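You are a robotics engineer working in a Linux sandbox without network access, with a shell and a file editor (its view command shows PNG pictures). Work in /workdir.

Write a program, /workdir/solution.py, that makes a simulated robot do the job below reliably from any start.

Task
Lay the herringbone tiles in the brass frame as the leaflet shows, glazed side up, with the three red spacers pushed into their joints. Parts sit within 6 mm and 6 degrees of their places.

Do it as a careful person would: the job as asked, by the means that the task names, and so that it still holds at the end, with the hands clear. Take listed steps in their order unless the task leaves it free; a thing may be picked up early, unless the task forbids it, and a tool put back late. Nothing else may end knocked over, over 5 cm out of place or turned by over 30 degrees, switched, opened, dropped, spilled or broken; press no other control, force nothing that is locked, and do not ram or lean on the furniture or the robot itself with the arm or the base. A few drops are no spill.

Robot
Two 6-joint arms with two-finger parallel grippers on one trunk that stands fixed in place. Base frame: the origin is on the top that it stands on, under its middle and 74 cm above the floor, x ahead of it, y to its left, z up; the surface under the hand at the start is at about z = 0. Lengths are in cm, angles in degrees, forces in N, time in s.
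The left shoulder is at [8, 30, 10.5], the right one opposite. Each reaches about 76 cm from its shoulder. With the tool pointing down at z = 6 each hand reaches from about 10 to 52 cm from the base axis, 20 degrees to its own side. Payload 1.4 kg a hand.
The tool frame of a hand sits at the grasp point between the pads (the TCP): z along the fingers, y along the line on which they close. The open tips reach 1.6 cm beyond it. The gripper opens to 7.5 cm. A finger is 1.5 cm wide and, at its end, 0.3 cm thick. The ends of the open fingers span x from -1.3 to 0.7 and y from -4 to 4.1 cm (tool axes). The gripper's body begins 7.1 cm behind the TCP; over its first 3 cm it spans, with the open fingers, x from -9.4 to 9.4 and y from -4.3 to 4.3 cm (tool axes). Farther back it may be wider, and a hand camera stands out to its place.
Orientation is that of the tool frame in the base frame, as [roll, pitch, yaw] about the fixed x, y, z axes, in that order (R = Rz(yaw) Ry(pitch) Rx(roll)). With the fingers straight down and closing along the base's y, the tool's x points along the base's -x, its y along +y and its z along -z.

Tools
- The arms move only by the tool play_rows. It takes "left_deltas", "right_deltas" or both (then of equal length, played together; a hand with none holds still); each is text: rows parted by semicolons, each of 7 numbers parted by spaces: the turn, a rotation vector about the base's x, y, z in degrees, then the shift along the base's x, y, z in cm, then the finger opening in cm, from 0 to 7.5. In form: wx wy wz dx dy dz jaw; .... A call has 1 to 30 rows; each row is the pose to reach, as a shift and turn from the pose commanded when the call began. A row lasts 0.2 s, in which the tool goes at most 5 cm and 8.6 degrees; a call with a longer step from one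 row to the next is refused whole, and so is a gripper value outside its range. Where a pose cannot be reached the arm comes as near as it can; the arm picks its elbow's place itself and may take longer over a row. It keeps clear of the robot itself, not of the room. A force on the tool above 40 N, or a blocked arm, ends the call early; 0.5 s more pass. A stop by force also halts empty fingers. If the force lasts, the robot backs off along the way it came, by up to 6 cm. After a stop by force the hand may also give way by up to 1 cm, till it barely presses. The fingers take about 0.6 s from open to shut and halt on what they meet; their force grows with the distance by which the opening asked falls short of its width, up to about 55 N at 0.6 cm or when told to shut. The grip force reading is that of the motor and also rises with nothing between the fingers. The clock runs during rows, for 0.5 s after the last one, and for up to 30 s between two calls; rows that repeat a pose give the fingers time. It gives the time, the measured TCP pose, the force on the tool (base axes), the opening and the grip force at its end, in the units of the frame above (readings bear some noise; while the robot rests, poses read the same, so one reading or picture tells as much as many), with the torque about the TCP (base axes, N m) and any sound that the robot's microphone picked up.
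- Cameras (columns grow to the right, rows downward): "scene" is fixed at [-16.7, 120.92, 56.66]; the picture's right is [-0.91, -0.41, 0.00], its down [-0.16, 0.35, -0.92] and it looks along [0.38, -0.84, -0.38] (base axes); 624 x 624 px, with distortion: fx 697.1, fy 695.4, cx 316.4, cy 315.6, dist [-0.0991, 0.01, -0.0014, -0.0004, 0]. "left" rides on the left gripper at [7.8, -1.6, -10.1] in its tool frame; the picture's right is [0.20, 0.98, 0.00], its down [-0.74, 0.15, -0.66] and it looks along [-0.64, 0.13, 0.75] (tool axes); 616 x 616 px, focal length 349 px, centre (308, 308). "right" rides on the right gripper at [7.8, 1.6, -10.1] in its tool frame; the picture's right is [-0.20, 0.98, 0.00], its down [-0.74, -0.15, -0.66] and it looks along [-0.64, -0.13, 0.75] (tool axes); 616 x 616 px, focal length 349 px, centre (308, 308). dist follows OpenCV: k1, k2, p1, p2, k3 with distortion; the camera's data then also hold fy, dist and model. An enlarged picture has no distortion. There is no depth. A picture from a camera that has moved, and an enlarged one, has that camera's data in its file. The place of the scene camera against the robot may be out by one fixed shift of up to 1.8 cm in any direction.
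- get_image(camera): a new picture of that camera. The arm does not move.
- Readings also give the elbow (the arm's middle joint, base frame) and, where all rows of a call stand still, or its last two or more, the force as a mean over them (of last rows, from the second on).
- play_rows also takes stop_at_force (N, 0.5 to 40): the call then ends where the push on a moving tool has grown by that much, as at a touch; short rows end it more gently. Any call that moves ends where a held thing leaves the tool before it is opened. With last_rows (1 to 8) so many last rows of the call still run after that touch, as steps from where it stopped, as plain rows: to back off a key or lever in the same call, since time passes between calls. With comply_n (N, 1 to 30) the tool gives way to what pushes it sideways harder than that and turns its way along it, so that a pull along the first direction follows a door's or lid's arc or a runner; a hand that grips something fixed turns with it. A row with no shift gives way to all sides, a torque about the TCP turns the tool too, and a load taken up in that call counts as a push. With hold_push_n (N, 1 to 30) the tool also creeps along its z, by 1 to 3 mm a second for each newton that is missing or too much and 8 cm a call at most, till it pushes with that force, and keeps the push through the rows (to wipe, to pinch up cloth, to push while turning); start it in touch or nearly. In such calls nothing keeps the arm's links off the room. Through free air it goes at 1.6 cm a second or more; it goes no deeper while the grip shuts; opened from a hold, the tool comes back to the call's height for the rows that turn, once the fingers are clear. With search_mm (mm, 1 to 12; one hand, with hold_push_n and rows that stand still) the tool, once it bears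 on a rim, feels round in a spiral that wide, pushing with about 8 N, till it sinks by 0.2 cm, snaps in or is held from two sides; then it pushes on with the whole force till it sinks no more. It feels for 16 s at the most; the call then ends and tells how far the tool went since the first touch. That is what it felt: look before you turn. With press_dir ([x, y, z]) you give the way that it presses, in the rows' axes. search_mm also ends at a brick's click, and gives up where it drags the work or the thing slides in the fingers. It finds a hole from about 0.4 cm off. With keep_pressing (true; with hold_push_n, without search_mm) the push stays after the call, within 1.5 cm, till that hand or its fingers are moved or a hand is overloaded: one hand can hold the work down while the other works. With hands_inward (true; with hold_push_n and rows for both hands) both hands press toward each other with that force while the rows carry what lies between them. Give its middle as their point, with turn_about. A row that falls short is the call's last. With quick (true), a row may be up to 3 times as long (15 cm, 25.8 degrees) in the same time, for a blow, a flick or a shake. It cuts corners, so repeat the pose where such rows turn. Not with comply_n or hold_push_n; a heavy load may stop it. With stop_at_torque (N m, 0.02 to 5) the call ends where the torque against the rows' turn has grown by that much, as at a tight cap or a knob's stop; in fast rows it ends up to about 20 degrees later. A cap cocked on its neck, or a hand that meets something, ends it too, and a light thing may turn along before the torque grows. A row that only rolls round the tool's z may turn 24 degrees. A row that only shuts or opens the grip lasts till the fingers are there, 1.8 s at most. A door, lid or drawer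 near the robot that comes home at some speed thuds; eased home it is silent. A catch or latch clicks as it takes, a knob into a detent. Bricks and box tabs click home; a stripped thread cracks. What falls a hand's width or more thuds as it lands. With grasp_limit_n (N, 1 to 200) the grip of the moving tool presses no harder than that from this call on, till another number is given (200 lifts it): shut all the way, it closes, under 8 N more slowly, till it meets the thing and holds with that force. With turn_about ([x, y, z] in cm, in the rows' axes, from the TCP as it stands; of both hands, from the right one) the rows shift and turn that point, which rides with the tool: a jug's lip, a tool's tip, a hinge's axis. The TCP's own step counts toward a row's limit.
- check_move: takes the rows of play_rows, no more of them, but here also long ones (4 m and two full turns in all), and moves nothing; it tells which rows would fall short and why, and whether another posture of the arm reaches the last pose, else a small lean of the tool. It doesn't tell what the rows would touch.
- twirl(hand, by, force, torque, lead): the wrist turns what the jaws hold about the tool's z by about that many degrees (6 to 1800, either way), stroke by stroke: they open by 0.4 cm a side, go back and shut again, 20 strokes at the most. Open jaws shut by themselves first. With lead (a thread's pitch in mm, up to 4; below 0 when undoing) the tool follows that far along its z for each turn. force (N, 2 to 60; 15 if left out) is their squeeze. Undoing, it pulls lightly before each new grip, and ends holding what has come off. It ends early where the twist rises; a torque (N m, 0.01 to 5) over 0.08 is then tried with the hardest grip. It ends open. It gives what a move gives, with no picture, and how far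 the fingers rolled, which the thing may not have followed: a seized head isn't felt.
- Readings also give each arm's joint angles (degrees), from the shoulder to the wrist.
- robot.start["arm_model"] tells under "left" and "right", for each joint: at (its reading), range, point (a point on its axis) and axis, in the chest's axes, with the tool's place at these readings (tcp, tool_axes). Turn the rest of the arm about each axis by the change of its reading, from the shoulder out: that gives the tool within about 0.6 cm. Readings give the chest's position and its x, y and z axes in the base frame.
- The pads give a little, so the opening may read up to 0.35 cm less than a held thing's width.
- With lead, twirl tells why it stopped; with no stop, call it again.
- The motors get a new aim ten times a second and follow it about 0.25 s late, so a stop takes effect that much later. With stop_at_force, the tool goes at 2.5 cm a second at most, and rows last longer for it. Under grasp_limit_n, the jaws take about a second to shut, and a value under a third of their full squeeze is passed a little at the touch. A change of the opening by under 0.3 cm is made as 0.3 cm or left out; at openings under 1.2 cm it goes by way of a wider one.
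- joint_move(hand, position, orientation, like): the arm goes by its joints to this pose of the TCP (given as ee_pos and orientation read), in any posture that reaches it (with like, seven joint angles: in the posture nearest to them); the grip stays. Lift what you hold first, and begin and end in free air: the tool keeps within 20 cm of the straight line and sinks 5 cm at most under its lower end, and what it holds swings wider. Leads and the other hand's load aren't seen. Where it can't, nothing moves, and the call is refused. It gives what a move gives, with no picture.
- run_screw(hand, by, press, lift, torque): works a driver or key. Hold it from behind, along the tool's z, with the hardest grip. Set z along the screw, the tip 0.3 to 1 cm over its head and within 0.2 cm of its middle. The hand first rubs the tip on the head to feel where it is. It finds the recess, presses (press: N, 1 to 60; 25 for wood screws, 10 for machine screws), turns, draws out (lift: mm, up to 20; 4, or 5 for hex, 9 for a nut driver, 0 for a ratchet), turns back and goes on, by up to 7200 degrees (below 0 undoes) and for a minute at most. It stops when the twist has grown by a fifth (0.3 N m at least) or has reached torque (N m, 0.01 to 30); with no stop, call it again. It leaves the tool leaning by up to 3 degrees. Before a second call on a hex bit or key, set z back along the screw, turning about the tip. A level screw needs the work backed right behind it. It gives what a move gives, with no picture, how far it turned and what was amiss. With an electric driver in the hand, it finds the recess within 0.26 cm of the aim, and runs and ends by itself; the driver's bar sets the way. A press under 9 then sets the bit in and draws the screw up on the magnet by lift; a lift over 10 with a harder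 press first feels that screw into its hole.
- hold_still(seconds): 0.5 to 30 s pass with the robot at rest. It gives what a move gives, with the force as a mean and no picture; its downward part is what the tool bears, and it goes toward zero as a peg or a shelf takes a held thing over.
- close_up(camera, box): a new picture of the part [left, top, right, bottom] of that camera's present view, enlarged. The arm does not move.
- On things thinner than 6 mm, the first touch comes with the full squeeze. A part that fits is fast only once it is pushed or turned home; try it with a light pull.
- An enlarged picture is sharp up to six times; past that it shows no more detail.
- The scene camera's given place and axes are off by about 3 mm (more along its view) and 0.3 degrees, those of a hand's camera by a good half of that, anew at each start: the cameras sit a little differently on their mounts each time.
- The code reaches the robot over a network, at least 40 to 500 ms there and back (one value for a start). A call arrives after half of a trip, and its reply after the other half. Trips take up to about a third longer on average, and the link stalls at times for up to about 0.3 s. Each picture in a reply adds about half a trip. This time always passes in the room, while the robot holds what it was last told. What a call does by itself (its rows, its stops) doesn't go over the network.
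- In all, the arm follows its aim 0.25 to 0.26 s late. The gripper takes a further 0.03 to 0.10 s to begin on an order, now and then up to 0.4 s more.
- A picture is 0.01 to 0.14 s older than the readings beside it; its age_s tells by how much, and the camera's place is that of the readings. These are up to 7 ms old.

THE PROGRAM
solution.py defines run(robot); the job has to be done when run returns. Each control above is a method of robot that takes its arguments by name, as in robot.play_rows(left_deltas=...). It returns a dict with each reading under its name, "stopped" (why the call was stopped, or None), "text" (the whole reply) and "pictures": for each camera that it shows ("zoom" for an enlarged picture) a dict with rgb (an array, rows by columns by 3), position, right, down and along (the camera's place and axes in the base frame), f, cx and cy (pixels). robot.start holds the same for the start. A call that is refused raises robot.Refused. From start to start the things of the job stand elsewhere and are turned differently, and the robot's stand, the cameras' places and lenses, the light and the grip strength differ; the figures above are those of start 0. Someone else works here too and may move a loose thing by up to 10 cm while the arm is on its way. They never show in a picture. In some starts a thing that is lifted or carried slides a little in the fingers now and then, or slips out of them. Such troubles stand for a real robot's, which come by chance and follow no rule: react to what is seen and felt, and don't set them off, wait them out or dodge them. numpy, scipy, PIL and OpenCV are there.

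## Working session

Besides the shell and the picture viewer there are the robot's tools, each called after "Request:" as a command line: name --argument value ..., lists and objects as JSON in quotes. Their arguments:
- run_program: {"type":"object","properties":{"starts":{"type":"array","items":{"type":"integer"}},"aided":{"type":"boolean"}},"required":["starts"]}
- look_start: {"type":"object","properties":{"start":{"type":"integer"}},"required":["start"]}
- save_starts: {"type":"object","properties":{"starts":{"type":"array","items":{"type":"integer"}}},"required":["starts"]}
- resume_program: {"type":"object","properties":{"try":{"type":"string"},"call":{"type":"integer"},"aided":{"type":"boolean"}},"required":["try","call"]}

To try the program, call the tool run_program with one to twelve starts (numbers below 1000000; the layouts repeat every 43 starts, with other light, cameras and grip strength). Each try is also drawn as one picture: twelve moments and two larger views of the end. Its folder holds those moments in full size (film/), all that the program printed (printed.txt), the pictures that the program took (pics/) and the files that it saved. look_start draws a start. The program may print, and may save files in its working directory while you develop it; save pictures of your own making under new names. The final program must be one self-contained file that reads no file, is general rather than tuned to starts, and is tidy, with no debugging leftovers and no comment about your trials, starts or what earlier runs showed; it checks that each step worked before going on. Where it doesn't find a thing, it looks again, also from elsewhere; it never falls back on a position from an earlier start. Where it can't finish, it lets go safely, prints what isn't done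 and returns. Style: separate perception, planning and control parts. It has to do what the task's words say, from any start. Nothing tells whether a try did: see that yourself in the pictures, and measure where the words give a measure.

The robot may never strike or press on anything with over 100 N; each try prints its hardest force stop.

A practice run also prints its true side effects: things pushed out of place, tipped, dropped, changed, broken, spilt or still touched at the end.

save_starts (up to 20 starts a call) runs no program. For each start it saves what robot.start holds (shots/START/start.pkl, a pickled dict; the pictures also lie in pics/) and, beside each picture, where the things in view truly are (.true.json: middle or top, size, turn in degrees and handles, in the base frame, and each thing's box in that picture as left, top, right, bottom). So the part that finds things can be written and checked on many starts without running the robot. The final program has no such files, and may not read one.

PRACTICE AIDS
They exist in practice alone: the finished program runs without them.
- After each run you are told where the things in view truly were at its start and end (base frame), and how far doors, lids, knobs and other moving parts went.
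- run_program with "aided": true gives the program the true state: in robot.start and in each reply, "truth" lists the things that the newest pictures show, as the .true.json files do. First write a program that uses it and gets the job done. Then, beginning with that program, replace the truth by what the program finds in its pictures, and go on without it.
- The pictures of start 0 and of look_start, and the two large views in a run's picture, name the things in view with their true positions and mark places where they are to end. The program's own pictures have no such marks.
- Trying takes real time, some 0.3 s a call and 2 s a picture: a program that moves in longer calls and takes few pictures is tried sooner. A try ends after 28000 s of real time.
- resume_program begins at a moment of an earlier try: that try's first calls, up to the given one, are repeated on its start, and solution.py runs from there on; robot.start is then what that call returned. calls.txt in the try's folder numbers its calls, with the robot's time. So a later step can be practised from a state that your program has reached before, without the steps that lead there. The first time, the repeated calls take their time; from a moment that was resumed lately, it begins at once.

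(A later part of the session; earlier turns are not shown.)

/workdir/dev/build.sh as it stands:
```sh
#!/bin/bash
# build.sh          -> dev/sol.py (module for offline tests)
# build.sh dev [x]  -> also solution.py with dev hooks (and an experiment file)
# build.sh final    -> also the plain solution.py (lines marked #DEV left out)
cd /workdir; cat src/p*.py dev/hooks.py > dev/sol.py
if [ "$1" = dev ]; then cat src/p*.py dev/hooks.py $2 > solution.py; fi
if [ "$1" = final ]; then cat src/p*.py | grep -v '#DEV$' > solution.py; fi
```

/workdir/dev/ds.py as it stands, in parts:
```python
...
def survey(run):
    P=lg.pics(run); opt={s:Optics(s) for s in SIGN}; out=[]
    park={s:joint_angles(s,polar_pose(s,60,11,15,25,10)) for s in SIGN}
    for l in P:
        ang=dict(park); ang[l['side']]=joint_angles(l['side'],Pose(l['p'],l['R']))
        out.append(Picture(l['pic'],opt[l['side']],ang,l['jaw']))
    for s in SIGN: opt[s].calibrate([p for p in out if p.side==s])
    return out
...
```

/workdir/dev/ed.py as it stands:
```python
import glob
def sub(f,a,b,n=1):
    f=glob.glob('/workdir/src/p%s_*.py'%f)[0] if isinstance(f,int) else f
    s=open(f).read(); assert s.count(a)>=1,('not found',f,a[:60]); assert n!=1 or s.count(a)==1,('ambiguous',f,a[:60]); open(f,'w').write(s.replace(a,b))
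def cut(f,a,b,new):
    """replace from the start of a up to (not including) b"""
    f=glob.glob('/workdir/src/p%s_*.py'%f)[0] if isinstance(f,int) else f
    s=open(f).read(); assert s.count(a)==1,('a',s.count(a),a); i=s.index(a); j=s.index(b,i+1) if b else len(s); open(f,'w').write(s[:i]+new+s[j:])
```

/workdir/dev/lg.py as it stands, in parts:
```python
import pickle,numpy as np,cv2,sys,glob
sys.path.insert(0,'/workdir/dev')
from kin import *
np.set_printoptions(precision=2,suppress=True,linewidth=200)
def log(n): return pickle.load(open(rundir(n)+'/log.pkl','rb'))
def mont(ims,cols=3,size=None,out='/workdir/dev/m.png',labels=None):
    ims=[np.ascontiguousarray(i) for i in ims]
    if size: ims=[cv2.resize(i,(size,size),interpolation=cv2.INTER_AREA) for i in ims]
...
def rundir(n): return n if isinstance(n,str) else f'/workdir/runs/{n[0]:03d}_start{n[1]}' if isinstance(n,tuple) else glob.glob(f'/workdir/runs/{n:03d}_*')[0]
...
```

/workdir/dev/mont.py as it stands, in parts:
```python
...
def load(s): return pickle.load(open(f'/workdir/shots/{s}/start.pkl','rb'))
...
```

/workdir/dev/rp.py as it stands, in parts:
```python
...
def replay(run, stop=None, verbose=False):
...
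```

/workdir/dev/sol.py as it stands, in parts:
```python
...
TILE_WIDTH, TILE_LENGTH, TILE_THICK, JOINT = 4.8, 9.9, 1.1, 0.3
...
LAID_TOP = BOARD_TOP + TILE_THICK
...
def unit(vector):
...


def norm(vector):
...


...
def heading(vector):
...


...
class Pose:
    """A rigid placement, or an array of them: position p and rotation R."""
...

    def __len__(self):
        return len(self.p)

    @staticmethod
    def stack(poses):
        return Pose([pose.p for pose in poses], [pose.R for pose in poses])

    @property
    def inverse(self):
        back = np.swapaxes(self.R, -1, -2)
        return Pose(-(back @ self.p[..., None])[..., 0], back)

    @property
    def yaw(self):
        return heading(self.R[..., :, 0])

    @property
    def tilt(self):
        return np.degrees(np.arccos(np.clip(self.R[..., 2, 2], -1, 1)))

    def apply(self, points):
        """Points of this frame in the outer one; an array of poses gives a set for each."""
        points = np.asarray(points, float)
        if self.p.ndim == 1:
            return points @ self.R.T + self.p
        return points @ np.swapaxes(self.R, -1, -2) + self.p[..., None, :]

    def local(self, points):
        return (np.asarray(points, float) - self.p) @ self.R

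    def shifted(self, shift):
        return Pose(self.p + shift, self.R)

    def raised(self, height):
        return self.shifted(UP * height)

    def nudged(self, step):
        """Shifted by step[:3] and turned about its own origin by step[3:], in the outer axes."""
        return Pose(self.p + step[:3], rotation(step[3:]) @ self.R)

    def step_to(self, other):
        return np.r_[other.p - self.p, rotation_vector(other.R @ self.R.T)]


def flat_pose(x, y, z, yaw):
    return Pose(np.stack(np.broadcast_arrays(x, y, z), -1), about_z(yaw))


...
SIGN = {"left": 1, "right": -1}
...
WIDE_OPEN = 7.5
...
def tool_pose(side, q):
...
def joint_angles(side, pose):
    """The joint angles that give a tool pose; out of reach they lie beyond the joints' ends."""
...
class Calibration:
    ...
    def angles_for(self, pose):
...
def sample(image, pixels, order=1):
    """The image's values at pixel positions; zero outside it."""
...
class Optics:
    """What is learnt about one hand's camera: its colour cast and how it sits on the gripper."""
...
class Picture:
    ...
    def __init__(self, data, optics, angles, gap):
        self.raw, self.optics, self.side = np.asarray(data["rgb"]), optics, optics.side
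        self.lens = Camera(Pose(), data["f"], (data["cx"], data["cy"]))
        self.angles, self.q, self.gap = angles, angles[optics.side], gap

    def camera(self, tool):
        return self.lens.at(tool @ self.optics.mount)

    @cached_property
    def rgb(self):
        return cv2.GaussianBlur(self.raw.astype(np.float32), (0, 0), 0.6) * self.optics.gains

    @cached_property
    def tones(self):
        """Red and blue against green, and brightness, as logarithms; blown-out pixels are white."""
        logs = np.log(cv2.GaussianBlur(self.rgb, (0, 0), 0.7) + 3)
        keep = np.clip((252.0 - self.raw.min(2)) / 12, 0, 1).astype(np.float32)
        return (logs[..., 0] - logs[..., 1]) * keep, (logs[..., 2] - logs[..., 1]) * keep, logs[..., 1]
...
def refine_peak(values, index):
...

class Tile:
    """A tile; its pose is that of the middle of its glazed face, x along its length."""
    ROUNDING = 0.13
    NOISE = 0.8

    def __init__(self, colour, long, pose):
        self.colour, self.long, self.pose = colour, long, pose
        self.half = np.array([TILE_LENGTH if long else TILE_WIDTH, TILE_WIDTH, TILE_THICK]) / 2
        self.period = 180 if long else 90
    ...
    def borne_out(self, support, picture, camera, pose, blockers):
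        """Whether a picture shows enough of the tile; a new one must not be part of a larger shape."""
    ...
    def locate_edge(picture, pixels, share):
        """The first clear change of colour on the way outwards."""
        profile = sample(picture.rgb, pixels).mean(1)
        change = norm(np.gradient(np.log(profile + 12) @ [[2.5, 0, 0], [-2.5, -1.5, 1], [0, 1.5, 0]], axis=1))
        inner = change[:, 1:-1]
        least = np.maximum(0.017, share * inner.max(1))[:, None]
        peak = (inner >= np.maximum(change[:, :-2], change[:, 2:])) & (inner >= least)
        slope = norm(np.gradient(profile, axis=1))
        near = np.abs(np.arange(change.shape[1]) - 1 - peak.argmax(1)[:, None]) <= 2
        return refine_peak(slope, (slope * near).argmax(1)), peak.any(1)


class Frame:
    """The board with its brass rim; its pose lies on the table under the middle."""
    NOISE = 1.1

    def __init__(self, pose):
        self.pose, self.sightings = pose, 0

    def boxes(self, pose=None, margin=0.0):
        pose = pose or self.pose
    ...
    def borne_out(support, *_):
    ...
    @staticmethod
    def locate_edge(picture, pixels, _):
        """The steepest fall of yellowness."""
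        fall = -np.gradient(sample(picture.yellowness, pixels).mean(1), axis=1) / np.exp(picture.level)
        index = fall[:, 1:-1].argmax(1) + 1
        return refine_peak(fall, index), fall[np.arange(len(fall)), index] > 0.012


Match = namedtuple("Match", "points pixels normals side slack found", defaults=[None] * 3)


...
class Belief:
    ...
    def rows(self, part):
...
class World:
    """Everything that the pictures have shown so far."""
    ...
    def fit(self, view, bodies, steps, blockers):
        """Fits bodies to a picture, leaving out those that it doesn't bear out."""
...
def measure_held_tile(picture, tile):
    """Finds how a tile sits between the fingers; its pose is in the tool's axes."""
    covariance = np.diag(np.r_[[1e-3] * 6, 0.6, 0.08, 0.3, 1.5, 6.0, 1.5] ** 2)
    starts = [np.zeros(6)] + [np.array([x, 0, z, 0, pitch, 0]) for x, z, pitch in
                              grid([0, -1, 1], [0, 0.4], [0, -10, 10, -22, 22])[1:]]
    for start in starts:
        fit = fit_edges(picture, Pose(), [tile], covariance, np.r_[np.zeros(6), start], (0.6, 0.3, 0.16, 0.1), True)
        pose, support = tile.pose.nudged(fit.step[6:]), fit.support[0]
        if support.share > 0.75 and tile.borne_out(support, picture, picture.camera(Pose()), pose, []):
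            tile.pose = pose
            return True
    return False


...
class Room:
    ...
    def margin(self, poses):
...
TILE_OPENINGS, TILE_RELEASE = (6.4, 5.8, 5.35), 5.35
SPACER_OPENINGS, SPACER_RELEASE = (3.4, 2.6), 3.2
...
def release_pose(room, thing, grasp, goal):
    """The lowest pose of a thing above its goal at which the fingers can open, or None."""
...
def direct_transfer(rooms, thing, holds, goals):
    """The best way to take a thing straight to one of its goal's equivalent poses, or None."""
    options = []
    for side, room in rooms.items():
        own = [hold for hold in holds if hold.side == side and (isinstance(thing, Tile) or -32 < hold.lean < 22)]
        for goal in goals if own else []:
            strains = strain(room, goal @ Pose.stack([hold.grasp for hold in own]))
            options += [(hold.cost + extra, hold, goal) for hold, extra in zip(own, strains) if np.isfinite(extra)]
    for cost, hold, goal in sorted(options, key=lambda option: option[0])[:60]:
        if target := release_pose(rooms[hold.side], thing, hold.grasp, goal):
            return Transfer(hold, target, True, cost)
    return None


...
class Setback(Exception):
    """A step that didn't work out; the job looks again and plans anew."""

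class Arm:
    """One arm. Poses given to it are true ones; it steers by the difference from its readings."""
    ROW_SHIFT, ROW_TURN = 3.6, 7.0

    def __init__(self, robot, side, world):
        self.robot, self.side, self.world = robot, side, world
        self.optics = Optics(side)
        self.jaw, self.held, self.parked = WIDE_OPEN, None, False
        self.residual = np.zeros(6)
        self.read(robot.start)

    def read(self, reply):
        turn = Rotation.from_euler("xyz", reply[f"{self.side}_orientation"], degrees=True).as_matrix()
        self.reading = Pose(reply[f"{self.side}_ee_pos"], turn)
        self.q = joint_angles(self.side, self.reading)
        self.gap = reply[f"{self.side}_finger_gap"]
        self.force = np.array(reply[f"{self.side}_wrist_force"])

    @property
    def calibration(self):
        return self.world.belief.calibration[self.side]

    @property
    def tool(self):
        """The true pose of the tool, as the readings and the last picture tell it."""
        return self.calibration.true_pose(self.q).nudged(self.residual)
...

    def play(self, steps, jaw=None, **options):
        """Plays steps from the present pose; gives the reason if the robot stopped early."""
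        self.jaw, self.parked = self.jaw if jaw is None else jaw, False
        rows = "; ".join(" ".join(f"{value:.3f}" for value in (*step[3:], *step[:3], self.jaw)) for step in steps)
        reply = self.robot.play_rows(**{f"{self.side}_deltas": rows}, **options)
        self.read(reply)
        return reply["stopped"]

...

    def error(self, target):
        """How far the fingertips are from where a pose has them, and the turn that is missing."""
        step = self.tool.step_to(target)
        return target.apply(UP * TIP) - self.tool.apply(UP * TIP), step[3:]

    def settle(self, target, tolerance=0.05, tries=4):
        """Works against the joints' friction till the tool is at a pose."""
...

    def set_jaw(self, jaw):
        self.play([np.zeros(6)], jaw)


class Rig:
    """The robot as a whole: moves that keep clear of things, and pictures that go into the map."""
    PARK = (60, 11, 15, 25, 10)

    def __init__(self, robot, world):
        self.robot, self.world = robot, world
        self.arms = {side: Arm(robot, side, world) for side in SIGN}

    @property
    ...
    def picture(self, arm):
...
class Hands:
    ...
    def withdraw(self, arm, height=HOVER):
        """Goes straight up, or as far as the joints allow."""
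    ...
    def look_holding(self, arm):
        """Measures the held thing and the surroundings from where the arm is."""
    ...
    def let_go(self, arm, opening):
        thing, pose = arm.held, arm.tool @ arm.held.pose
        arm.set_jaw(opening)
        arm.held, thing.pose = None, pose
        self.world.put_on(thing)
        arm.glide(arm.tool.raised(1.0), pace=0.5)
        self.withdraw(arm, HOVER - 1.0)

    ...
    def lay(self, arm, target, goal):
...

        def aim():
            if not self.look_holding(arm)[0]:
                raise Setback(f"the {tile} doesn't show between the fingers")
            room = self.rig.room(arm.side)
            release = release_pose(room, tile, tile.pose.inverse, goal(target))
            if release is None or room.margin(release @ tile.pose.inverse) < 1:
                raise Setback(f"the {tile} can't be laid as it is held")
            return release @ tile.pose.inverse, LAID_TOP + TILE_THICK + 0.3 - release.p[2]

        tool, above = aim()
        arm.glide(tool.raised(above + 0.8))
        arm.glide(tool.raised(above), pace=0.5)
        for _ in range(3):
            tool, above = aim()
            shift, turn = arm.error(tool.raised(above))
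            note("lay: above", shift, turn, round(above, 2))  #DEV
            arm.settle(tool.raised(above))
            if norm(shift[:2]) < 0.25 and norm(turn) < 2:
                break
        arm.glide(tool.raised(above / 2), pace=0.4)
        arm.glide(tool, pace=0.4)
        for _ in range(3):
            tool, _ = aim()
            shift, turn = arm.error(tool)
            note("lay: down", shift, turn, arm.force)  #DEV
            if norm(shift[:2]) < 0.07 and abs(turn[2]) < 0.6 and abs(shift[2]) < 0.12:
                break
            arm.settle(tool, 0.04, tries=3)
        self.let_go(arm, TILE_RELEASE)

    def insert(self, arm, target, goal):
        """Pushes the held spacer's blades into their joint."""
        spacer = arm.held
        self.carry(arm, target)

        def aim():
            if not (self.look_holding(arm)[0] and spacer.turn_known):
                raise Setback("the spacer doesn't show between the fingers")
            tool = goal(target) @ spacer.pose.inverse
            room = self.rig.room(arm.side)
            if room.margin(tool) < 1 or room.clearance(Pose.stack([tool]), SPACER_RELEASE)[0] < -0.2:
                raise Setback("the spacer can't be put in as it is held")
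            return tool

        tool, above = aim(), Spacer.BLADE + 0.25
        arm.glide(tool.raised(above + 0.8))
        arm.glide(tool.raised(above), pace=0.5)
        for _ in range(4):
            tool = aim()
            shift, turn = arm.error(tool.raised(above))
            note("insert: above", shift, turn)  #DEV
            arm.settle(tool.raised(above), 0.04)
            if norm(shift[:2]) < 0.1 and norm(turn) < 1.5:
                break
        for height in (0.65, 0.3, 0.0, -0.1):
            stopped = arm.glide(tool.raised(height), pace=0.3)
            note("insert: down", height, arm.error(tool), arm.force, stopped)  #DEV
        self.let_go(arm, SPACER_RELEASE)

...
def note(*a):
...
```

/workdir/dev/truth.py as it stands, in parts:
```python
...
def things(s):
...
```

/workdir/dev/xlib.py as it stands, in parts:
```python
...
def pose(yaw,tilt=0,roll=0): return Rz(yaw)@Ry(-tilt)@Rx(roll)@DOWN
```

View /workdir/dev/m.png

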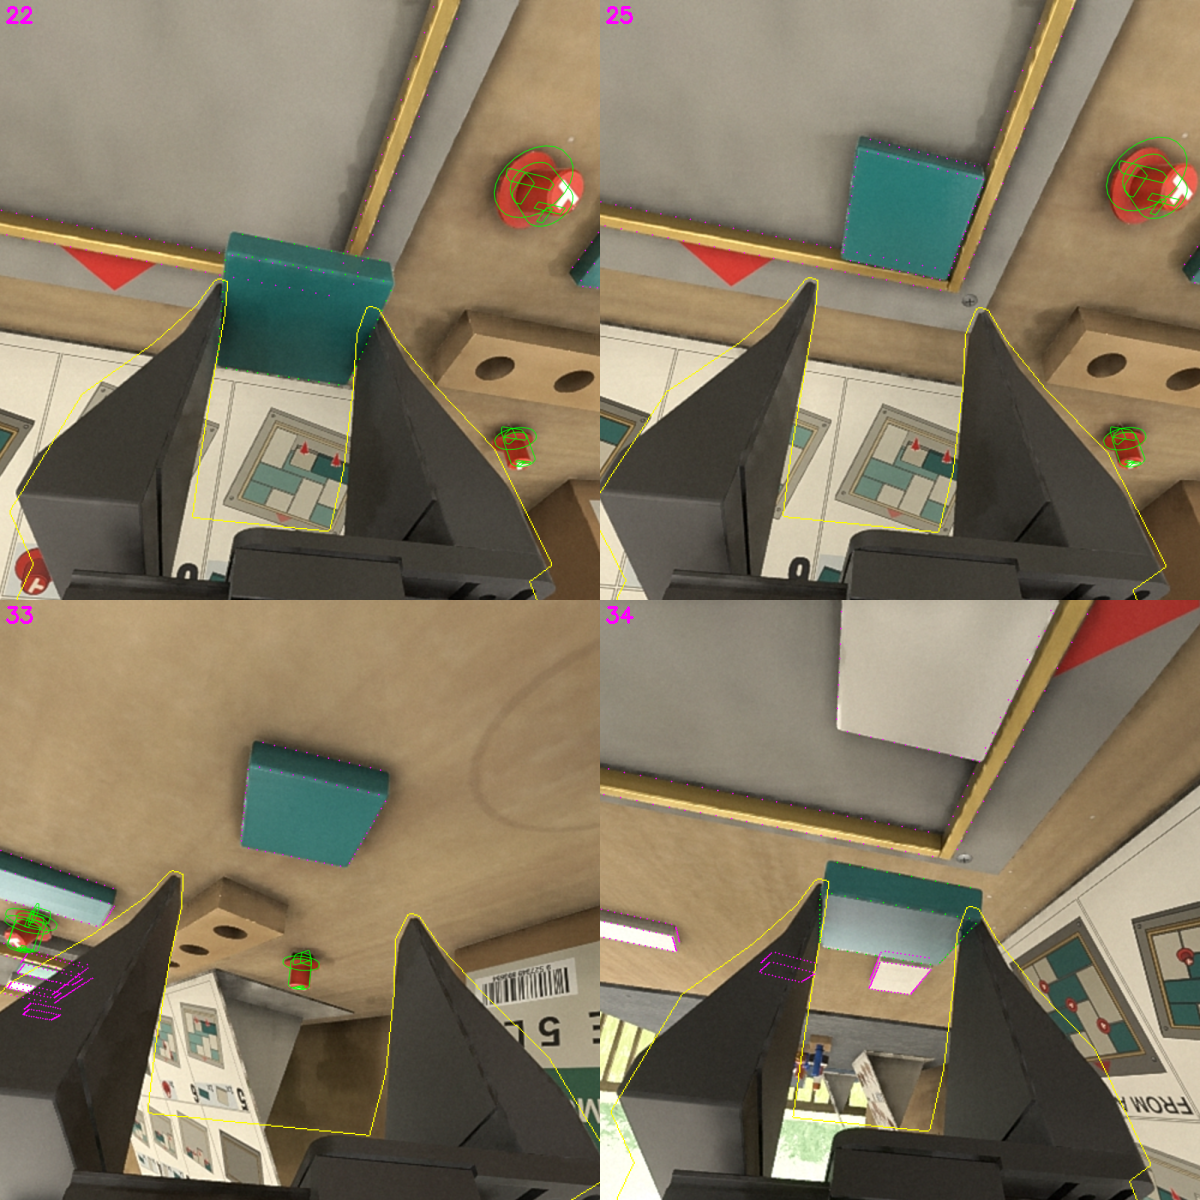

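```bash
cd /workdir/dev; cat > e.py <<'EOF'
from ed import *
cut(2,'''    def locate_edge(picture, pixels, _):''','Match = namedtuple','''    def locate_edge(picture, pixels, _):
        """The steepest fall of yellow tone."""
        profile = sample(picture.rgb, pixels).mean(1)
        fall = -np.gradient(np.log(profile + 8) @ [0.5, 0.5, -1], axis=1)
        index = fall[:, 1:-1].argmax(1) + 1
        return steepest_near(-np.gradient(profile @ [0.5, 0.5, -1], axis=1), index), fall.max(1) > 0.025


''')
cut(2,'''        slope = norm(np.gradient(profile, axis=1))
''','class Frame','''        return steepest_near(norm(np.gradient(profile, axis=1)), peak.argmax(1) + 1), peak.any(1)


''')
sub(2,'''class Tile:''','''def steepest_near(slopes, index):
    near = np.abs(np.arange(slopes.shape[1]) - index[:, None]) <= 1
    return refine_peak(slopes, np.where(near, slopes, -np.inf).argmax(1))


class Tile:''')
cut(2,'''    @cached_property
    def yellowness''','''    @cached_property
    def redness''','')
sub(5,'''        pose, support = tile.pose.nudged(fit.step[6:]), fit.support[0]
        if support.share > 0.75 and tile.borne_out(support, picture, picture.camera(Pose()), pose, []):
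            tile.pose = pose
''','''        if fit.support[0].share > 0.7 and fit.support[0].sides.min() >= 4:
            tile.pose = tile.pose.nudged(fit.step[6:])
''')
EOF
python e.py; ./build.sh; cat > t9.py <<'EOF'
from rp import *
import ds
def carton(st): return next(t for t in ds.things(st) if 'carton' in t['name'])['centre']
def rep(w,st):
    T=[t for t in ds.things(st) if t['name'].endswith(' tile')]; A=[];B=[]
    for b in w.tiles:
        d,i=min([(norm(np.array(t['centre'][:2])-b.pose.p[:2]),i) for i,t in enumerate(T) if t['name']==str(b)],default=(99,0))
        if d<4 and b.sightings>5: A.append(b.pose.p[:2]); B.append(T[i]['centre'][:2])
    M=cv2.estimateAffinePartial2D(np.array(A),np.array(B),method=cv2.LMEDS)[0]
    print(st,'frame',M@np.r_[w.frame.pose.p[:2],1],round(w.frame.pose.yaw+heading(M[:,0]),2),'scale',norm(M[:,0]).round(4),'rms',(np.c_[A,np.ones(len(A))]@M.T-B).std().round(2),w.frame.sightings)
for st in (4,8):
    job,r=replay((11,st),stop=42); rep(job.world,st)
for st in (7,15,36,41,28,10):
    w=World(); w.survey(ds.survey((8,st))); rep(w,st)
EOF
python t9.py
```

```text
replay: end at call 42
4 frame [30.04 19.94] -0.06 scale 0.9966 rms 0.03 26
replay: end at call 42
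8 frame [35.08 -5.02] 0.04 scale 0.9963 rms 0.04 20
7 frame [ 35.07 -25.06] -0.06 scale 0.9967 rms 0.03 26
15 frame [20.04 -0.07] 0.07 scale 0.9952 rms 0.03 20
36 frame [35.05 24.98] 0.05 scale 0.9957 rms 0.05 24
41 frame [35.05 24.99] 0.03 scale 0.9971 rms 0.04 24
28 frame [35.06 -5.05] -0.01 scale 0.9965 rms 0.06 20
10 frame [35.08 14.99] 0.01 scale 0.9969 rms 0.05 22
```

```bash
cd /workdir/dev; cat > lag.py <<'EOF'
from rp import *
s,L=pickle.load(open(rundir((int(sys.argv[1]),int(sys.argv[2])))+'/log.pkl','rb'))
P=lambda r,side: Pose(r[side+'_ee_pos'],Rotation.from_euler('xyz',r[side+'_orientation'],degrees=True).as_matrix())
cmd={d:P(s,d) for d in SIGN}
for k,(n,kw,r) in enumerate(L):
    if n!='play_rows' or 'refused' in r: continue
    side=next(x for x in kw if 'deltas' in x)[:-7]; rows=kw[side+'_deltas'].split(';'); v=np.array(rows[-1].split(),float)
    cmd[side]=cmd[side].nudged(np.r_[v[3:6],v[:3]])
    if r['stopped']: cmd[side]=P(r,side)
    if int(sys.argv[3])<=k<=int(sys.argv[4]): print(k,side[0],len(rows),v[3:],'lag',P(r,side).step_to(cmd[side]),'F',r[side+'_wrist_force'])
EOF
python lag.py 11 8 36 118
```

```text
36 r 5 [ 8.49 -8.35  3.18  7.5 ] lag [ 0.24 -0.12  0.01  0.07  0.07  0.22] F [-0.9, 1.8, -3.0]
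38 r 4 [-8.61 -3.39 -0.14  7.5 ] lag [-0.19  0.06 -0.17 -0.04  0.03 -0.11] F [2.1, -0.7, 2.9]
40 r 8 [-8.72  2.22 -7.18  0.3 ] lag [-0.06 -0.03 -0.05  0.18  0.18 -0.22] F [1.9, -0.5, 1.3]
42 l 17 [ 31.05 -12.23  -8.54   7.5 ] lag [-0.03 -0.19 -0.28 -0.15  0.2  -0.49] F [-7.3, 0.3, -1.3]
44 l 3 [ 0.02 -0.32 -3.29  6.4 ] lag [-0.01 -0.17 -0.27 -0.32  0.25 -0.22] F [-5.4, 1.4, -0.5]
45 l 2 [ 0.    0.02 -1.38  6.4 ] lag [ 0.05 -0.07 -0.29 -0.35  0.13  0.08] F [1.2, -0.1, 1.1]
46 l 1 [ 0.06  0.1  -0.02  6.4 ] lag [ 0.04 -0.02 -0.22 -0.29 -0.03  0.29] F [-0.2, 0.6, 0.1]
47 l 1 [-0.01  0.06  0.08  6.4 ] lag [ 0.06 -0.03  0.03 -0.15 -0.    0.11] F [1.9, 0.3, 0.6]
48 l 1 [0. 0. 0. 0.] lag [ 0.13 -0.02  0.   -0.13 -0.22  0.13] F [-1.2, 0.9, -0.1]
49 l 2 [ 0.  -0.   0.8  0. ] lag [ 0.17 -0.02  0.31 -0.15 -0.53  0.14] F [0.3, 0.4, -1.5]
50 l 3 [ 0.02 -0.    3.69  0.  ] lag [ 0.14 -0.01  0.42 -0.19 -0.61  0.14] F [-1.3, -0.4, -1.6]
51 l 11 [  0.27 -24.8    2.31   0.  ] lag [-0.1  -0.28 -0.13  0.2   0.13 -0.13] F [6.4, -4.9, 1.9]
53 l 3 [-0.16 -0.28 -3.53  0.  ] lag [ 0.09 -0.14  0.09 -0.21 -0.17  0.08] F [-8.5, 7.0, -2.8]
54 l 1 [ 0.18  0.14 -0.59  0.  ] lag [ 0.1  -0.08  0.32 -0.33 -0.34  0.04] F [2.7, -2.5, 0.0]
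56 l 1 [ 0.01 -0.07  0.4   0.  ] lag [ 0.13 -0.09  0.49 -0.55 -0.31  0.09] F [2.2, -1.3, -1.2]
57 l 1 [ 0.02 -0.01  0.17  0.  ] lag [ 0.11 -0.07  0.42 -0.69 -0.18  0.15] F [-2.8, 2.3, -2.7]
58 l 1 [-0.02  0.03 -0.07  0.  ] lag [ 0.08 -0.04  0.28 -0.52 -0.22  0.15] F [1.1, -0.9, 0.5]
59 l 1 [-0.04  0.03 -0.14  0.  ] lag [ 0.1  -0.02  0.28 -0.43 -0.36  0.13] F [1.7, -1.0, -0.2]
60 l 1 [ 0.02  0.02 -0.27  0.  ] lag [ 0.2  -0.07  0.33 -0.44 -0.62  0.11] F [-3.3, 2.5, -1.4]
61 l 1 [ 0.1  -0.05 -0.23  0.  ] lag [ 0.2  -0.1   0.25 -0.29 -0.36  0.1 ] F [2.7, -2.1, 0.9]
63 l 1 [0.   0.   0.   5.35] lag [ 0.19 -0.13  0.24 -0.29 -0.36  0.  ] F [0.1, -1.1, 0.1]
64 l 2 [-0.    0.    1.    5.35] lag [ 0.06 -0.03  0.12 -0.02 -0.03  0.05] F [-2.7, 1.8, -0.4]
65 l 3 [-0.    0.    3.5   5.35] lag [-0.05  0.04 -0.21  0.16  0.18  0.08] F [-6.5, 4.2, -3.3]
67 l 19 [-31.5   37.42   5.89   5.35] lag [-0.12 -0.01 -0.04 -0.55  0.12  0.27] F [1.4, 0.0, 0.7]
68 r 17 [35.62 15.53 -8.4   7.5 ] lag [ 0.09 -0.03 -0.21 -0.07  0.44  0.2 ] F [0.5, 0.2, -0.1]
70 r 3 [ 0.14  0.05 -3.18  6.4 ] lag [-0.05 -0.1  -0.26 -0.18  0.36 -0.03] F [0.2, -1.0, 1.2]
71 r 1 [-0.14 -0.07 -0.15  6.4 ] lag [-0.06 -0.09 -0.21 -0.12  0.12 -0.15] F [-0.4, 0.2, 0.5]
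72 r 2 [-0.03  0.01 -1.25  6.4 ] lag [ 0.01 -0.05 -0.18 -0.13  0.08 -0.27] F [-1.2, -0.1, 0.5]
73 r 1 [0.07 0.04 0.03 6.4 ] lag [ 0.09 -0.02 -0.18 -0.18  0.13  0.02] F [1.1, 0.2, -0.4]
74 r 1 [0.07 0.03 0.   6.4 ] lag [ 0.15  0.04 -0.16 -0.19  0.08 -0.  ] F [-5.6, -0.8, -0.7]
75 r 1 [0. 0. 0. 0.] lag [ 0.04  0.01 -0.16 -0.07  0.02 -0.08] F [-0.8, -0.1, 0.2]
76 r 2 [0.01 0.   0.8  0.  ] lag [ 0.18  0.12  0.36  0.01 -0.49  0.  ] F [-4.9, -0.4, -1.4]
77 r 3 [0.03 0.01 3.7  0.  ] lag [ 0.22 -0.05  0.39  0.08 -0.67 -0.2 ] F [-0.5, -0.6, -1.3]
78 r 8 [-4.23 16.61  1.8   0.  ] lag [ 0.03  0.18  0.06 -0.19 -0.21 -0.2 ] F [-0.9, -2.1, -1.0]
80 r 2 [-0.23  0.35 -2.6   0.  ] lag [-0.1   0.18 -0.09 -0.08  0.11  0.21] F [1.5, 2.3, 0.6]
81 r 2 [-0.13 -0.   -0.96  0.  ] lag [0.08 0.11 0.08 0.12 0.02 0.03] F [-4.3, -2.8, -2.0]
83 r 1 [0.2  0.01 0.21 0.  ] lag [ 0.02  0.1   0.15  0.04 -0.14  0.13] F [1.2, -0.4, 0.8]
84 r 1 [-0.06 -0.01  0.07  0.  ] lag [-0.02  0.12  0.24 -0.05 -0.3   0.22] F [1.7, 0.1, -0.8]
85 r 1 [-0.03  0.01  0.09  0.  ] lag [ 0.01  0.05  0.26  0.16 -0.27 -0.13] F [6.2, 4.6, 0.6]
86 r 1 [ 0.03 -0.07  0.02  0.  ] lag [-0.01  0.11  0.28  0.27 -0.33  0.1 ] F [-5.8, -3.7, -2.3]
87 r 2 [-0.03  0.06 -0.68  0.  ] lag [ 0.04  0.03  0.1   0.29 -0.29  0.21] F [1.7, 0.8, 1.6]
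88 r 2 [ 0.05 -0.08 -0.88  0.  ] lag [ 0.13  0.07  0.04  0.31 -0.25 -0.08] F [2.5, 0.2, 0.9]
90 r 1 [ 0.15 -0.01 -0.08  0.  ] lag [ 0.25 -0.01 -0.02  0.36 -0.22 -0.2 ] F [-5.0, -2.3, -1.1]
91 r 1 [ 0.12 -0.08 -0.06  0.  ] lag [ 0.2   0.03 -0.09  0.42 -0.09 -0.21] F [-0.8, -0.9, -1.2]
92 r 1 [-0.05  0.04 -0.07  0.  ] lag [ 0.15  0.04 -0.15  0.47  0.03 -0.22] F [-0.8, -0.4, 0.7]
94 r 1 [ 0.01 -0.09 -0.04  0.  ] lag [ 0.14 -0.01 -0.22  0.11  0.1  -0.21] F [1.8, 2.0, 1.2]
95 r 1 [-0.01 -0.06 -0.07  0.  ] lag [ 0.14 -0.05 -0.26 -0.15  0.16 -0.19] F [-1.4, -0.3, 0.8]
96 r 1 [-0.01 -0.04 -0.04  0.  ] lag [ 0.11 -0.08 -0.31 -0.22 -0.18 -0.13] F [-2.4, -0.8, 1.2]
98 r 1 [ 0.01 -0.08 -0.09  0.  ] lag [ 0.12 -0.17 -0.42 -0.29 -0.31 -0.21] F [7.1, 3.5, 1.7]
99 r 1 [ 0.01 -0.09 -0.11  0.  ] lag [ 0.15 -0.23 -0.47 -0.35 -0.44 -0.28] F [3.2, 1.4, 4.1]
100 r 1 [ 0.03 -0.06 -0.06  0.  ] lag [ 0.19 -0.28 -0.53 -0.61 -0.26 -0.29] F [2.1, 0.9, 2.6]
101 r 1 [0.   0.   0.   5.35] lag [ 0.21 -0.23 -0.26 -0.6  -0.06 -0.1 ] F [0.1, 1.3, 2.2]
102 r 2 [0.   0.   1.   5.35] lag [ 0.19 -0.2   0.11 -0.31 -0.17 -0.14] F [-6.9, -5.1, -1.8]
103 r 3 [0.   0.   3.5  5.35] lag [ 0.18 -0.    0.48 -0.12 -0.58 -0.01] F [0.0, -0.4, -1.4]
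105 r 17 [-31.25 -32.08   8.15   5.35] lag [ 0.04  0.17 -0.06  0.32  0.04  0.01] F [0.5, 0.4, -0.8]
106 l 22 [33.86 -2.07 -8.11  7.5 ] lag [ 0.12 -0.07 -0.14 -0.19 -0.02 -0.25] F [-3.3, 0.2, -2.2]
108 l 3 [ 0.23 -0.1  -3.26  6.4 ] lag [ 0.14 -0.15 -0.31 -0.48  0.13 -0.31] F [0.3, 0.3, 0.5]
109 l 1 [ 0.02 -0.08 -0.27  6.4 ] lag [ 0.12 -0.03 -0.08 -0.16  0.07  0.15] F [-5.6, -3.3, -1.2]
110 l 1 [-0.02  0.13  0.23  6.4 ] lag [ 0.14 -0.01  0.09  0.16 -0.19  0.12] F [3.8, 1.8, -1.2]
111 l 2 [ 0.02  0.02 -1.13  6.4 ] lag [ 0.09 -0.01 -0.31  0.3   0.22  0.15] F [1.0, -0.3, 1.1]
112 l 1 [-0.05  0.01 -0.4   6.4 ] lag [ 0.12 -0.07 -0.24  0.05  0.49  0.13] F [-3.8, -2.0, -1.1]
113 l 1 [ 0.03 -0.06  0.07  6.4 ] lag [ 0.15 -0.09 -0.18 -0.14  0.3   0.18] F [-1.1, 0.8, 0.3]
114 l 1 [0. 0. 0. 0.] lag [ 0.12 -0.08 -0.17 -0.05  0.16 -0.01] F [0.8, 0.9, 1.4]
115 l 2 [-0.  -0.   0.8  0. ] lag [ 0.31  0.02  0.35  0.23 -0.46  0.02] F [-0.8, 0.5, -1.3]
116 l 3 [-0.  -0.   3.7  0. ] lag [ 0.21 -0.    0.46  0.18 -0.38 -0.03] F [4.3, 1.2, -1.6]
117 l 21 [ -2.77 -48.73   2.88   0.  ] lag [ 0.04  0.02  0.12 -0.16  0.11  0.06] F [-5.8, 3.4, -2.7]
```

```bash
cd /workdir/dev; cat > e.py <<'EOF'
from ed import *
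cut(8,'class Arm:','    def read(self','''class Arm:
    """One arm. Poses given to it are true ones; it steers by the difference from its readings.

    The soft joints trail the command. That lag is made up for only as far as friction explains
    it, so that an arm that has met something doesn't wind up against it.
    """
    ROW_SHIFT, ROW_TURN = 3.6, 7.0
    FRICTION_SHIFT, FRICTION_TURN = 0.6, 1.0

    def __init__(self, robot, side, world):
        self.robot, self.side, self.world = robot, side, world
        self.optics = Optics(side)
        self.jaw, self.held, self.parked = WIDE_OPEN, None, False
        self.residual = np.zeros(6)
        self.read(robot.start)
        self.command = self.reading

''')
cut(8,'    def play(self','    def error(self','''    @property
    def lag(self):
        return self.reading.step_to(self.command)

    @property
    def friction_lag(self):
        lag = self.lag.reshape(2, 3)
        most = np.array([self.FRICTION_SHIFT, self.FRICTION_TURN])
        return (unit(lag) * np.minimum(norm(lag), most)[:, None]).ravel()

    def play(self, commands, jaw=None, **options):
        """Plays a row for each commanded pose; gives the reason if the robot stopped early."""
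        self.jaw, self.parked = self.jaw if jaw is None else jaw, False
        steps = [self.command.step_to(command) for command in commands]
        rows = "; ".join(" ".join(f"{value:.3f}" for value in (*step[3:], *step[:3], self.jaw)) for step in steps)
        try:
            reply = self.robot.play_rows(**{f"{self.side}_deltas": rows}, **options)
        except self.robot.Refused as refusal:
            raise Setback(f"a move of the {self.side} arm was refused ({refusal})") from refusal
        self.read(reply)
        self.command = self.reading if reply["stopped"] else commands[-1]
        return reply["stopped"]

    def follow(self, way, jaw=None, pace=1.0):
        """Goes along joint readings through free air, setting off and arriving gently."""
        way = np.vstack([joint_angles(self.side, self.command), way])
        poses = tool_pose(self.side, way)
        lengths = [max(norm(step[:3]) / self.ROW_SHIFT, norm(step[3:]) / self.ROW_TURN, 1e-6)
                   for step in (poses[k].step_to(poses[k + 1]) for k in range(len(way) - 1))]
        marks = np.r_[0, np.cumsum(lengths)] / pace
        speeds = np.ones(int(np.ceil(marks[-1] + 1.0)))
        speeds[[0, -1]] = 0.5
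        times = np.cumsum(speeds) / speeds.sum() * marks[-1]
        postures = np.stack([np.interp(times, marks, joint) for joint in way.T], 1)
        for part in np.array_split(postures, -(-len(postures) // 30)):
            stopped = self.play(list(tool_pose(self.side, part)), jaw)
            if stopped or norm(self.lag[:3]) > 2.5:
                raise Setback(f"the {self.side} arm stopped on its way ({stopped})")
        self.command = self.reading.nudged(self.friction_lag)

    def reading_for(self, target):
        return tool_pose(self.side, self.calibration.angles_for(target.nudged(-self.residual)))

    def glide(self, target, jaw=None, pace=1.0, **options):
        """Goes straight to a pose; gives the reason if the robot stopped early."""
        step = self.command.step_to(self.reading_for(target).nudged(self.friction_lag))
        count = min(int(max(norm(step[:3]) / 1.5, norm(step[3:]) / 5) / pace) + 1, 29)
        shares = np.r_[np.linspace(0, 1, count + 1)[1:], 1]
        return self.play([self.command.nudged(share * step) for share in shares], jaw, **options)

''')
cut(8,'    def set_jaw(self','class Rig','''    def set_jaw(self, jaw):
        self.play([self.command], jaw)

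    def ease_off(self):
        """Takes back the part of the command that only presses on something."""
        if norm(self.lag[:3]) > 0.4:
            step = -self.lag * (1 - 0.2 / norm(self.lag[:3]))
            count = int(norm(step[:3]) / 0.7) + 1
            self.play([self.command.nudged(step * (k + 1) / count) for k in range(count)])


''')
sub(9,'''        thing, pose = arm.held, arm.tool @ arm.held.pose
        arm.set_jaw(opening)
''','''        arm.ease_off()
        thing, pose = arm.held, arm.tool @ arm.held.pose
        arm.set_jaw(opening)
''')
cut(9,'''        def aim():
            if not self.look_holding(arm)[0]:''','    def insert(','''        def aim():
            """The tool's pose for letting go, and the height of the tile's face at that."""
            measured, seen = self.look_holding(arm)
            if not measured:
                raise Setback(f"the {tile} doesn't show between the fingers")
            room = self.rig.room(arm.side)
            release = release_pose(room, tile, tile.pose.inverse, goal(target))
            if release is None or room.margin(release @ tile.pose.inverse) < 1:
                raise Setback(f"the {tile} can't be laid as it is held")
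            return release @ tile.pose.inverse, release.p[2]

        def align(level, tolerance):
            """Brings the tile over its place at a level; tells whether it got down that far."""
            for _ in range(4):
                tool, release = aim()
                pose = tool.raised(max(level - release, 0))
                shift, turn = arm.error(pose)
                note("lay: align", round(level, 2), shift, turn, arm.lag[:3])  #DEV
                if shift[2] < -0.35 and arm.lag[2] < -0.55:
                    return False
                if norm(shift[:2]) < tolerance and abs(turn[2]) < 8 * tolerance and abs(shift[2]) < 0.15:
                    break
                arm.settle(pose, tolerance / 2, tries=3)
            return True

        over, inside = LAID_TOP + TILE_THICK + 0.35, LAID_TOP + 0.25
        for _ in range(2):
            tool, release = aim()
            arm.glide(tool.raised(over - release))
            align(over, 0.09)
            tool, release = tool.shifted(arm.tool.p * [1, 1, 0] - arm.tool.p * [1, 1, 0]), release
            arm.glide(arm.tool.raised(max(inside, release) - (arm.tool @ tile.pose).p[2]), pace=0.3)
            if align(inside, 0.08):
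                break
            self.withdraw(arm, 2.5)
        else:
            raise Setback(f"the {tile} doesn't go down into its place")
        if release < inside:
            arm.glide(arm.tool.raised(release - inside), pace=0.3)
        self.let_go(arm, TILE_RELEASE)

''')
sub(9,'''            tool, release = tool.shifted(arm.tool.p * [1, 1, 0] - arm.tool.p * [1, 1, 0]), release
''','')
cut(9,'''        for height in (0.65, 0.3''',None,'''        for height in (0.65, 0.3, 0.0, -0.3):
            stopped = arm.glide(tool.raised(height), pace=0.3)
            note("insert: down", height, arm.error(tool), arm.force, arm.lag[:3], stopped)  #DEV
        for k in range(8):  #DEV
            stopped = arm.play([arm.command.raised(-0.25), arm.command.raised(-0.5)])  #DEV
            note("insert: press", arm.error(tool), arm.force, arm.lag[:3], stopped)  #DEV
            if arm.force[2] > 18: break  #DEV
        self.look_holding(arm)  #DEV
        self.let_go(arm, SPACER_RELEASE)
''')
sub(7,'''own = [hold for hold in holds if hold.side == side and (isinstance(thing, Tile) or -32 < hold.lean < 22)]''','''own = [hold for hold in holds if hold.side == side and -32 < hold.lean < 26]''')
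EOF
python e.py; ./build.sh dev
```

```text
(no output)
```

Request:
run_program --starts '[4,8]' --aided true

```text
start 4: the program ran to its end; ended at 77 s after 47 calls; force stops 0; side effects: none; picture: runs/012_start4/film.png
truly, at the start (base frame, cm): long teal tile middle [11.5, 50.2, 0.6], turned 145.0 degrees; long teal tile middle [28.1, 61.1, 0.6], turned -82.0 degrees; long teal tile middle [17.6, 66.6, 0.6], turned -86.0 degrees; square teal tile middle [30.9, 41.9, 0.6], turned 157.0 degrees; square teal tile middle [37.1, 59.2, 0.6], turned -64.0 degrees; long white tile middle [31.2, 1.4, 0.6], turned -98.0 degrees; long white tile middle [4.8, 12.9, 0.6], turned 33.0 degrees; long white tile middle [24.7, -12.9, 0.6], turned -17.0 degrees; square white tile middle [40.1, -2.1, 0.6], turned 100.0 degrees; square white tile middle [36.9, -11.7, 0.6], turned -74.0 degrees; red tile spacer middle [48.0, 58.9, 1.4], turned 23.0 degrees; red tile spacer middle [21.1, 47.4, 1.2], turned -54.0 degrees; red tile spacer middle [9.2, 46.2, 1.2], turned -131.0 degrees; leaflet middle [59.5, 12.9, 13.3], turned -88.0 degrees; thinset carton middle [62.0, 66.0, 7.0], turned -82.0 degrees
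truly, at the end (base frame, cm): long teal tile middle [11.5, 50.2, 0.6], turned 145.0 degrees; long teal tile middle [28.1, 61.1, 0.6], turned -82.0 degrees; long teal tile middle [17.6, 66.6, 0.6], turned -86.0 degrees; square teal tile middle [29.2, 47.8, 0.6], turned 162.0 degrees; square teal tile middle [37.1, 59.2, 0.6], turned -64.0 degrees; long white tile middle [31.2, 1.4, 0.6], turned -98.0 degrees; long white tile middle [4.8, 12.9, 0.6], turned 33.0 degrees; long white tile middle [24.7, -12.9, 0.6], turned -17.0 degrees; square white tile middle [40.1, -2.1, 0.6], turned 100.0 degrees; square white tile middle [36.9, -11.7, 0.6], turned -74.0 degrees; red tile spacer middle [48.0, 58.9, 1.4], turned 23.0 degrees; red tile spacer middle [21.1, 47.4, 1.2], turned -54.0 degrees; red tile spacer middle [9.2, 46.2, 1.2], turned -131.0 degrees; thinset carton middle [62.0, 66.0, 7.0], turned -82.0 degrees; leaflet middle [59.5, 12.9, 13.3], turned -88.0 degrees
~~~~~~~~~~~~~~~~~~~~~~^^^^^^^^^^^^^^^^
  File "solution.py", line 2254, in run
    Job(robot).run()
    ~~~~~~~~~~~~~~^^
  File "solution.py", line 2244, in run
    while not self.transfer(tile, slot):
              ~~~~~~~~~~~~~^^^^^^^^^^^^
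  File "solution.py", line 2226, in transfer
    raise Setback(f"the {thing} isn't where it was")
<run_path>.Setback: the square teal tile isn't where it was

calls 47 pictures 23 cpu 21

start 8: the program ran to its end; ended at 169 s after 112 calls; force stops 0; side effects: none; picture: runs/012_start8/film.png
truly, at the start (base frame, cm): long teal tile middle [18.5, 11.9, 0.6], turned 16.0 degrees; long teal tile middle [38.4, 18.6, 0.6], turned 5.0 degrees; long teal tile middle [31.1, 32.0, 0.6], turned -86.0 degrees; square teal tile middle [46.2, 35.8, 0.6], turned -152.0 degrees; square teal tile middle [42.6, 27.2, 0.6], turned -26.0 degrees; long white tile middle [11.8, -5.1, 0.6], turned -80.0 degrees; long white tile middle [21.6, -37.7, 0.6], turned -12.0 degrees; long white tile middle [47.5, -39.7, 0.6], turned -90.0 degrees; square white tile middle [36.3, -42.9, 0.6], turned -21.0 degrees; square white tile middle [47.0, -24.0, 0.6], turned -159.0 degrees; red tile spacer middle [57.1, 22.2, 1.4], turned 34.0 degrees; red tile spacer middle [27.5, 42.4, 1.2], turned 69.0 degrees; red tile spacer middle [39.8, 11.8, 1.2], turned -116.0 degrees; thinset carton middle [67.0, 41.0, 7.0], turned -82.0 degrees; leaflet middle [63.6, -8.8, 13.3], turned -91.0 degrees
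truly, at the end (base frame, cm): long teal tile middle [18.5, 11.9, 0.6], turned 16.0 degrees; long teal tile middle [38.4, 18.6, 0.6], turned 5.0 degrees; long teal tile middle [31.1, 32.0, 0.6], turned -86.0 degrees; square teal tile middle [50.0, 40.8, 0.6], turned -158.0 degrees; long white tile middle [11.8, -5.1, 0.6], turned -80.0 degrees; long white tile middle [21.6, -37.7, 0.6], turned -12.0 degrees; long white tile middle [47.5, -39.7, 0.6], turned -90.0 degrees; square white tile middle [36.3, -42.9, 0.6], turned -21.0 degrees; square white tile middle [42.7, -7.5, 1.8], turned -180.0 degrees; red tile spacer middle [57.1, 22.2, 1.4], turned 34.0 degrees; red tile spacer middle [27.5, 42.4, 1.2], turned 69.0 degrees; red tile spacer middle [39.8, 11.8, 1.2], turned -116.0 degrees; thinset carton middle [67.0, 41.0, 7.0], turned -82.0 degrees
~~~~~~~~~~~~~~~~~~~~~~^^^^^^^^^^^^^^^^
  File "solution.py", line 2254, in run
    Job(robot).run()
    ~~~~~~~~~~~~~~^^
  File "solution.py", line 2244, in run
    while not self.transfer(tile, slot):
              ~~~~~~~~~~~~~^^^^^^^^^^^^
  File "solution.py", line 2226, in transfer
    raise Setback(f"the {thing} isn't where it was")
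<run_path>.Setback: the square teal tile isn't where it was

calls 112 pictures 39 cpu 25
```

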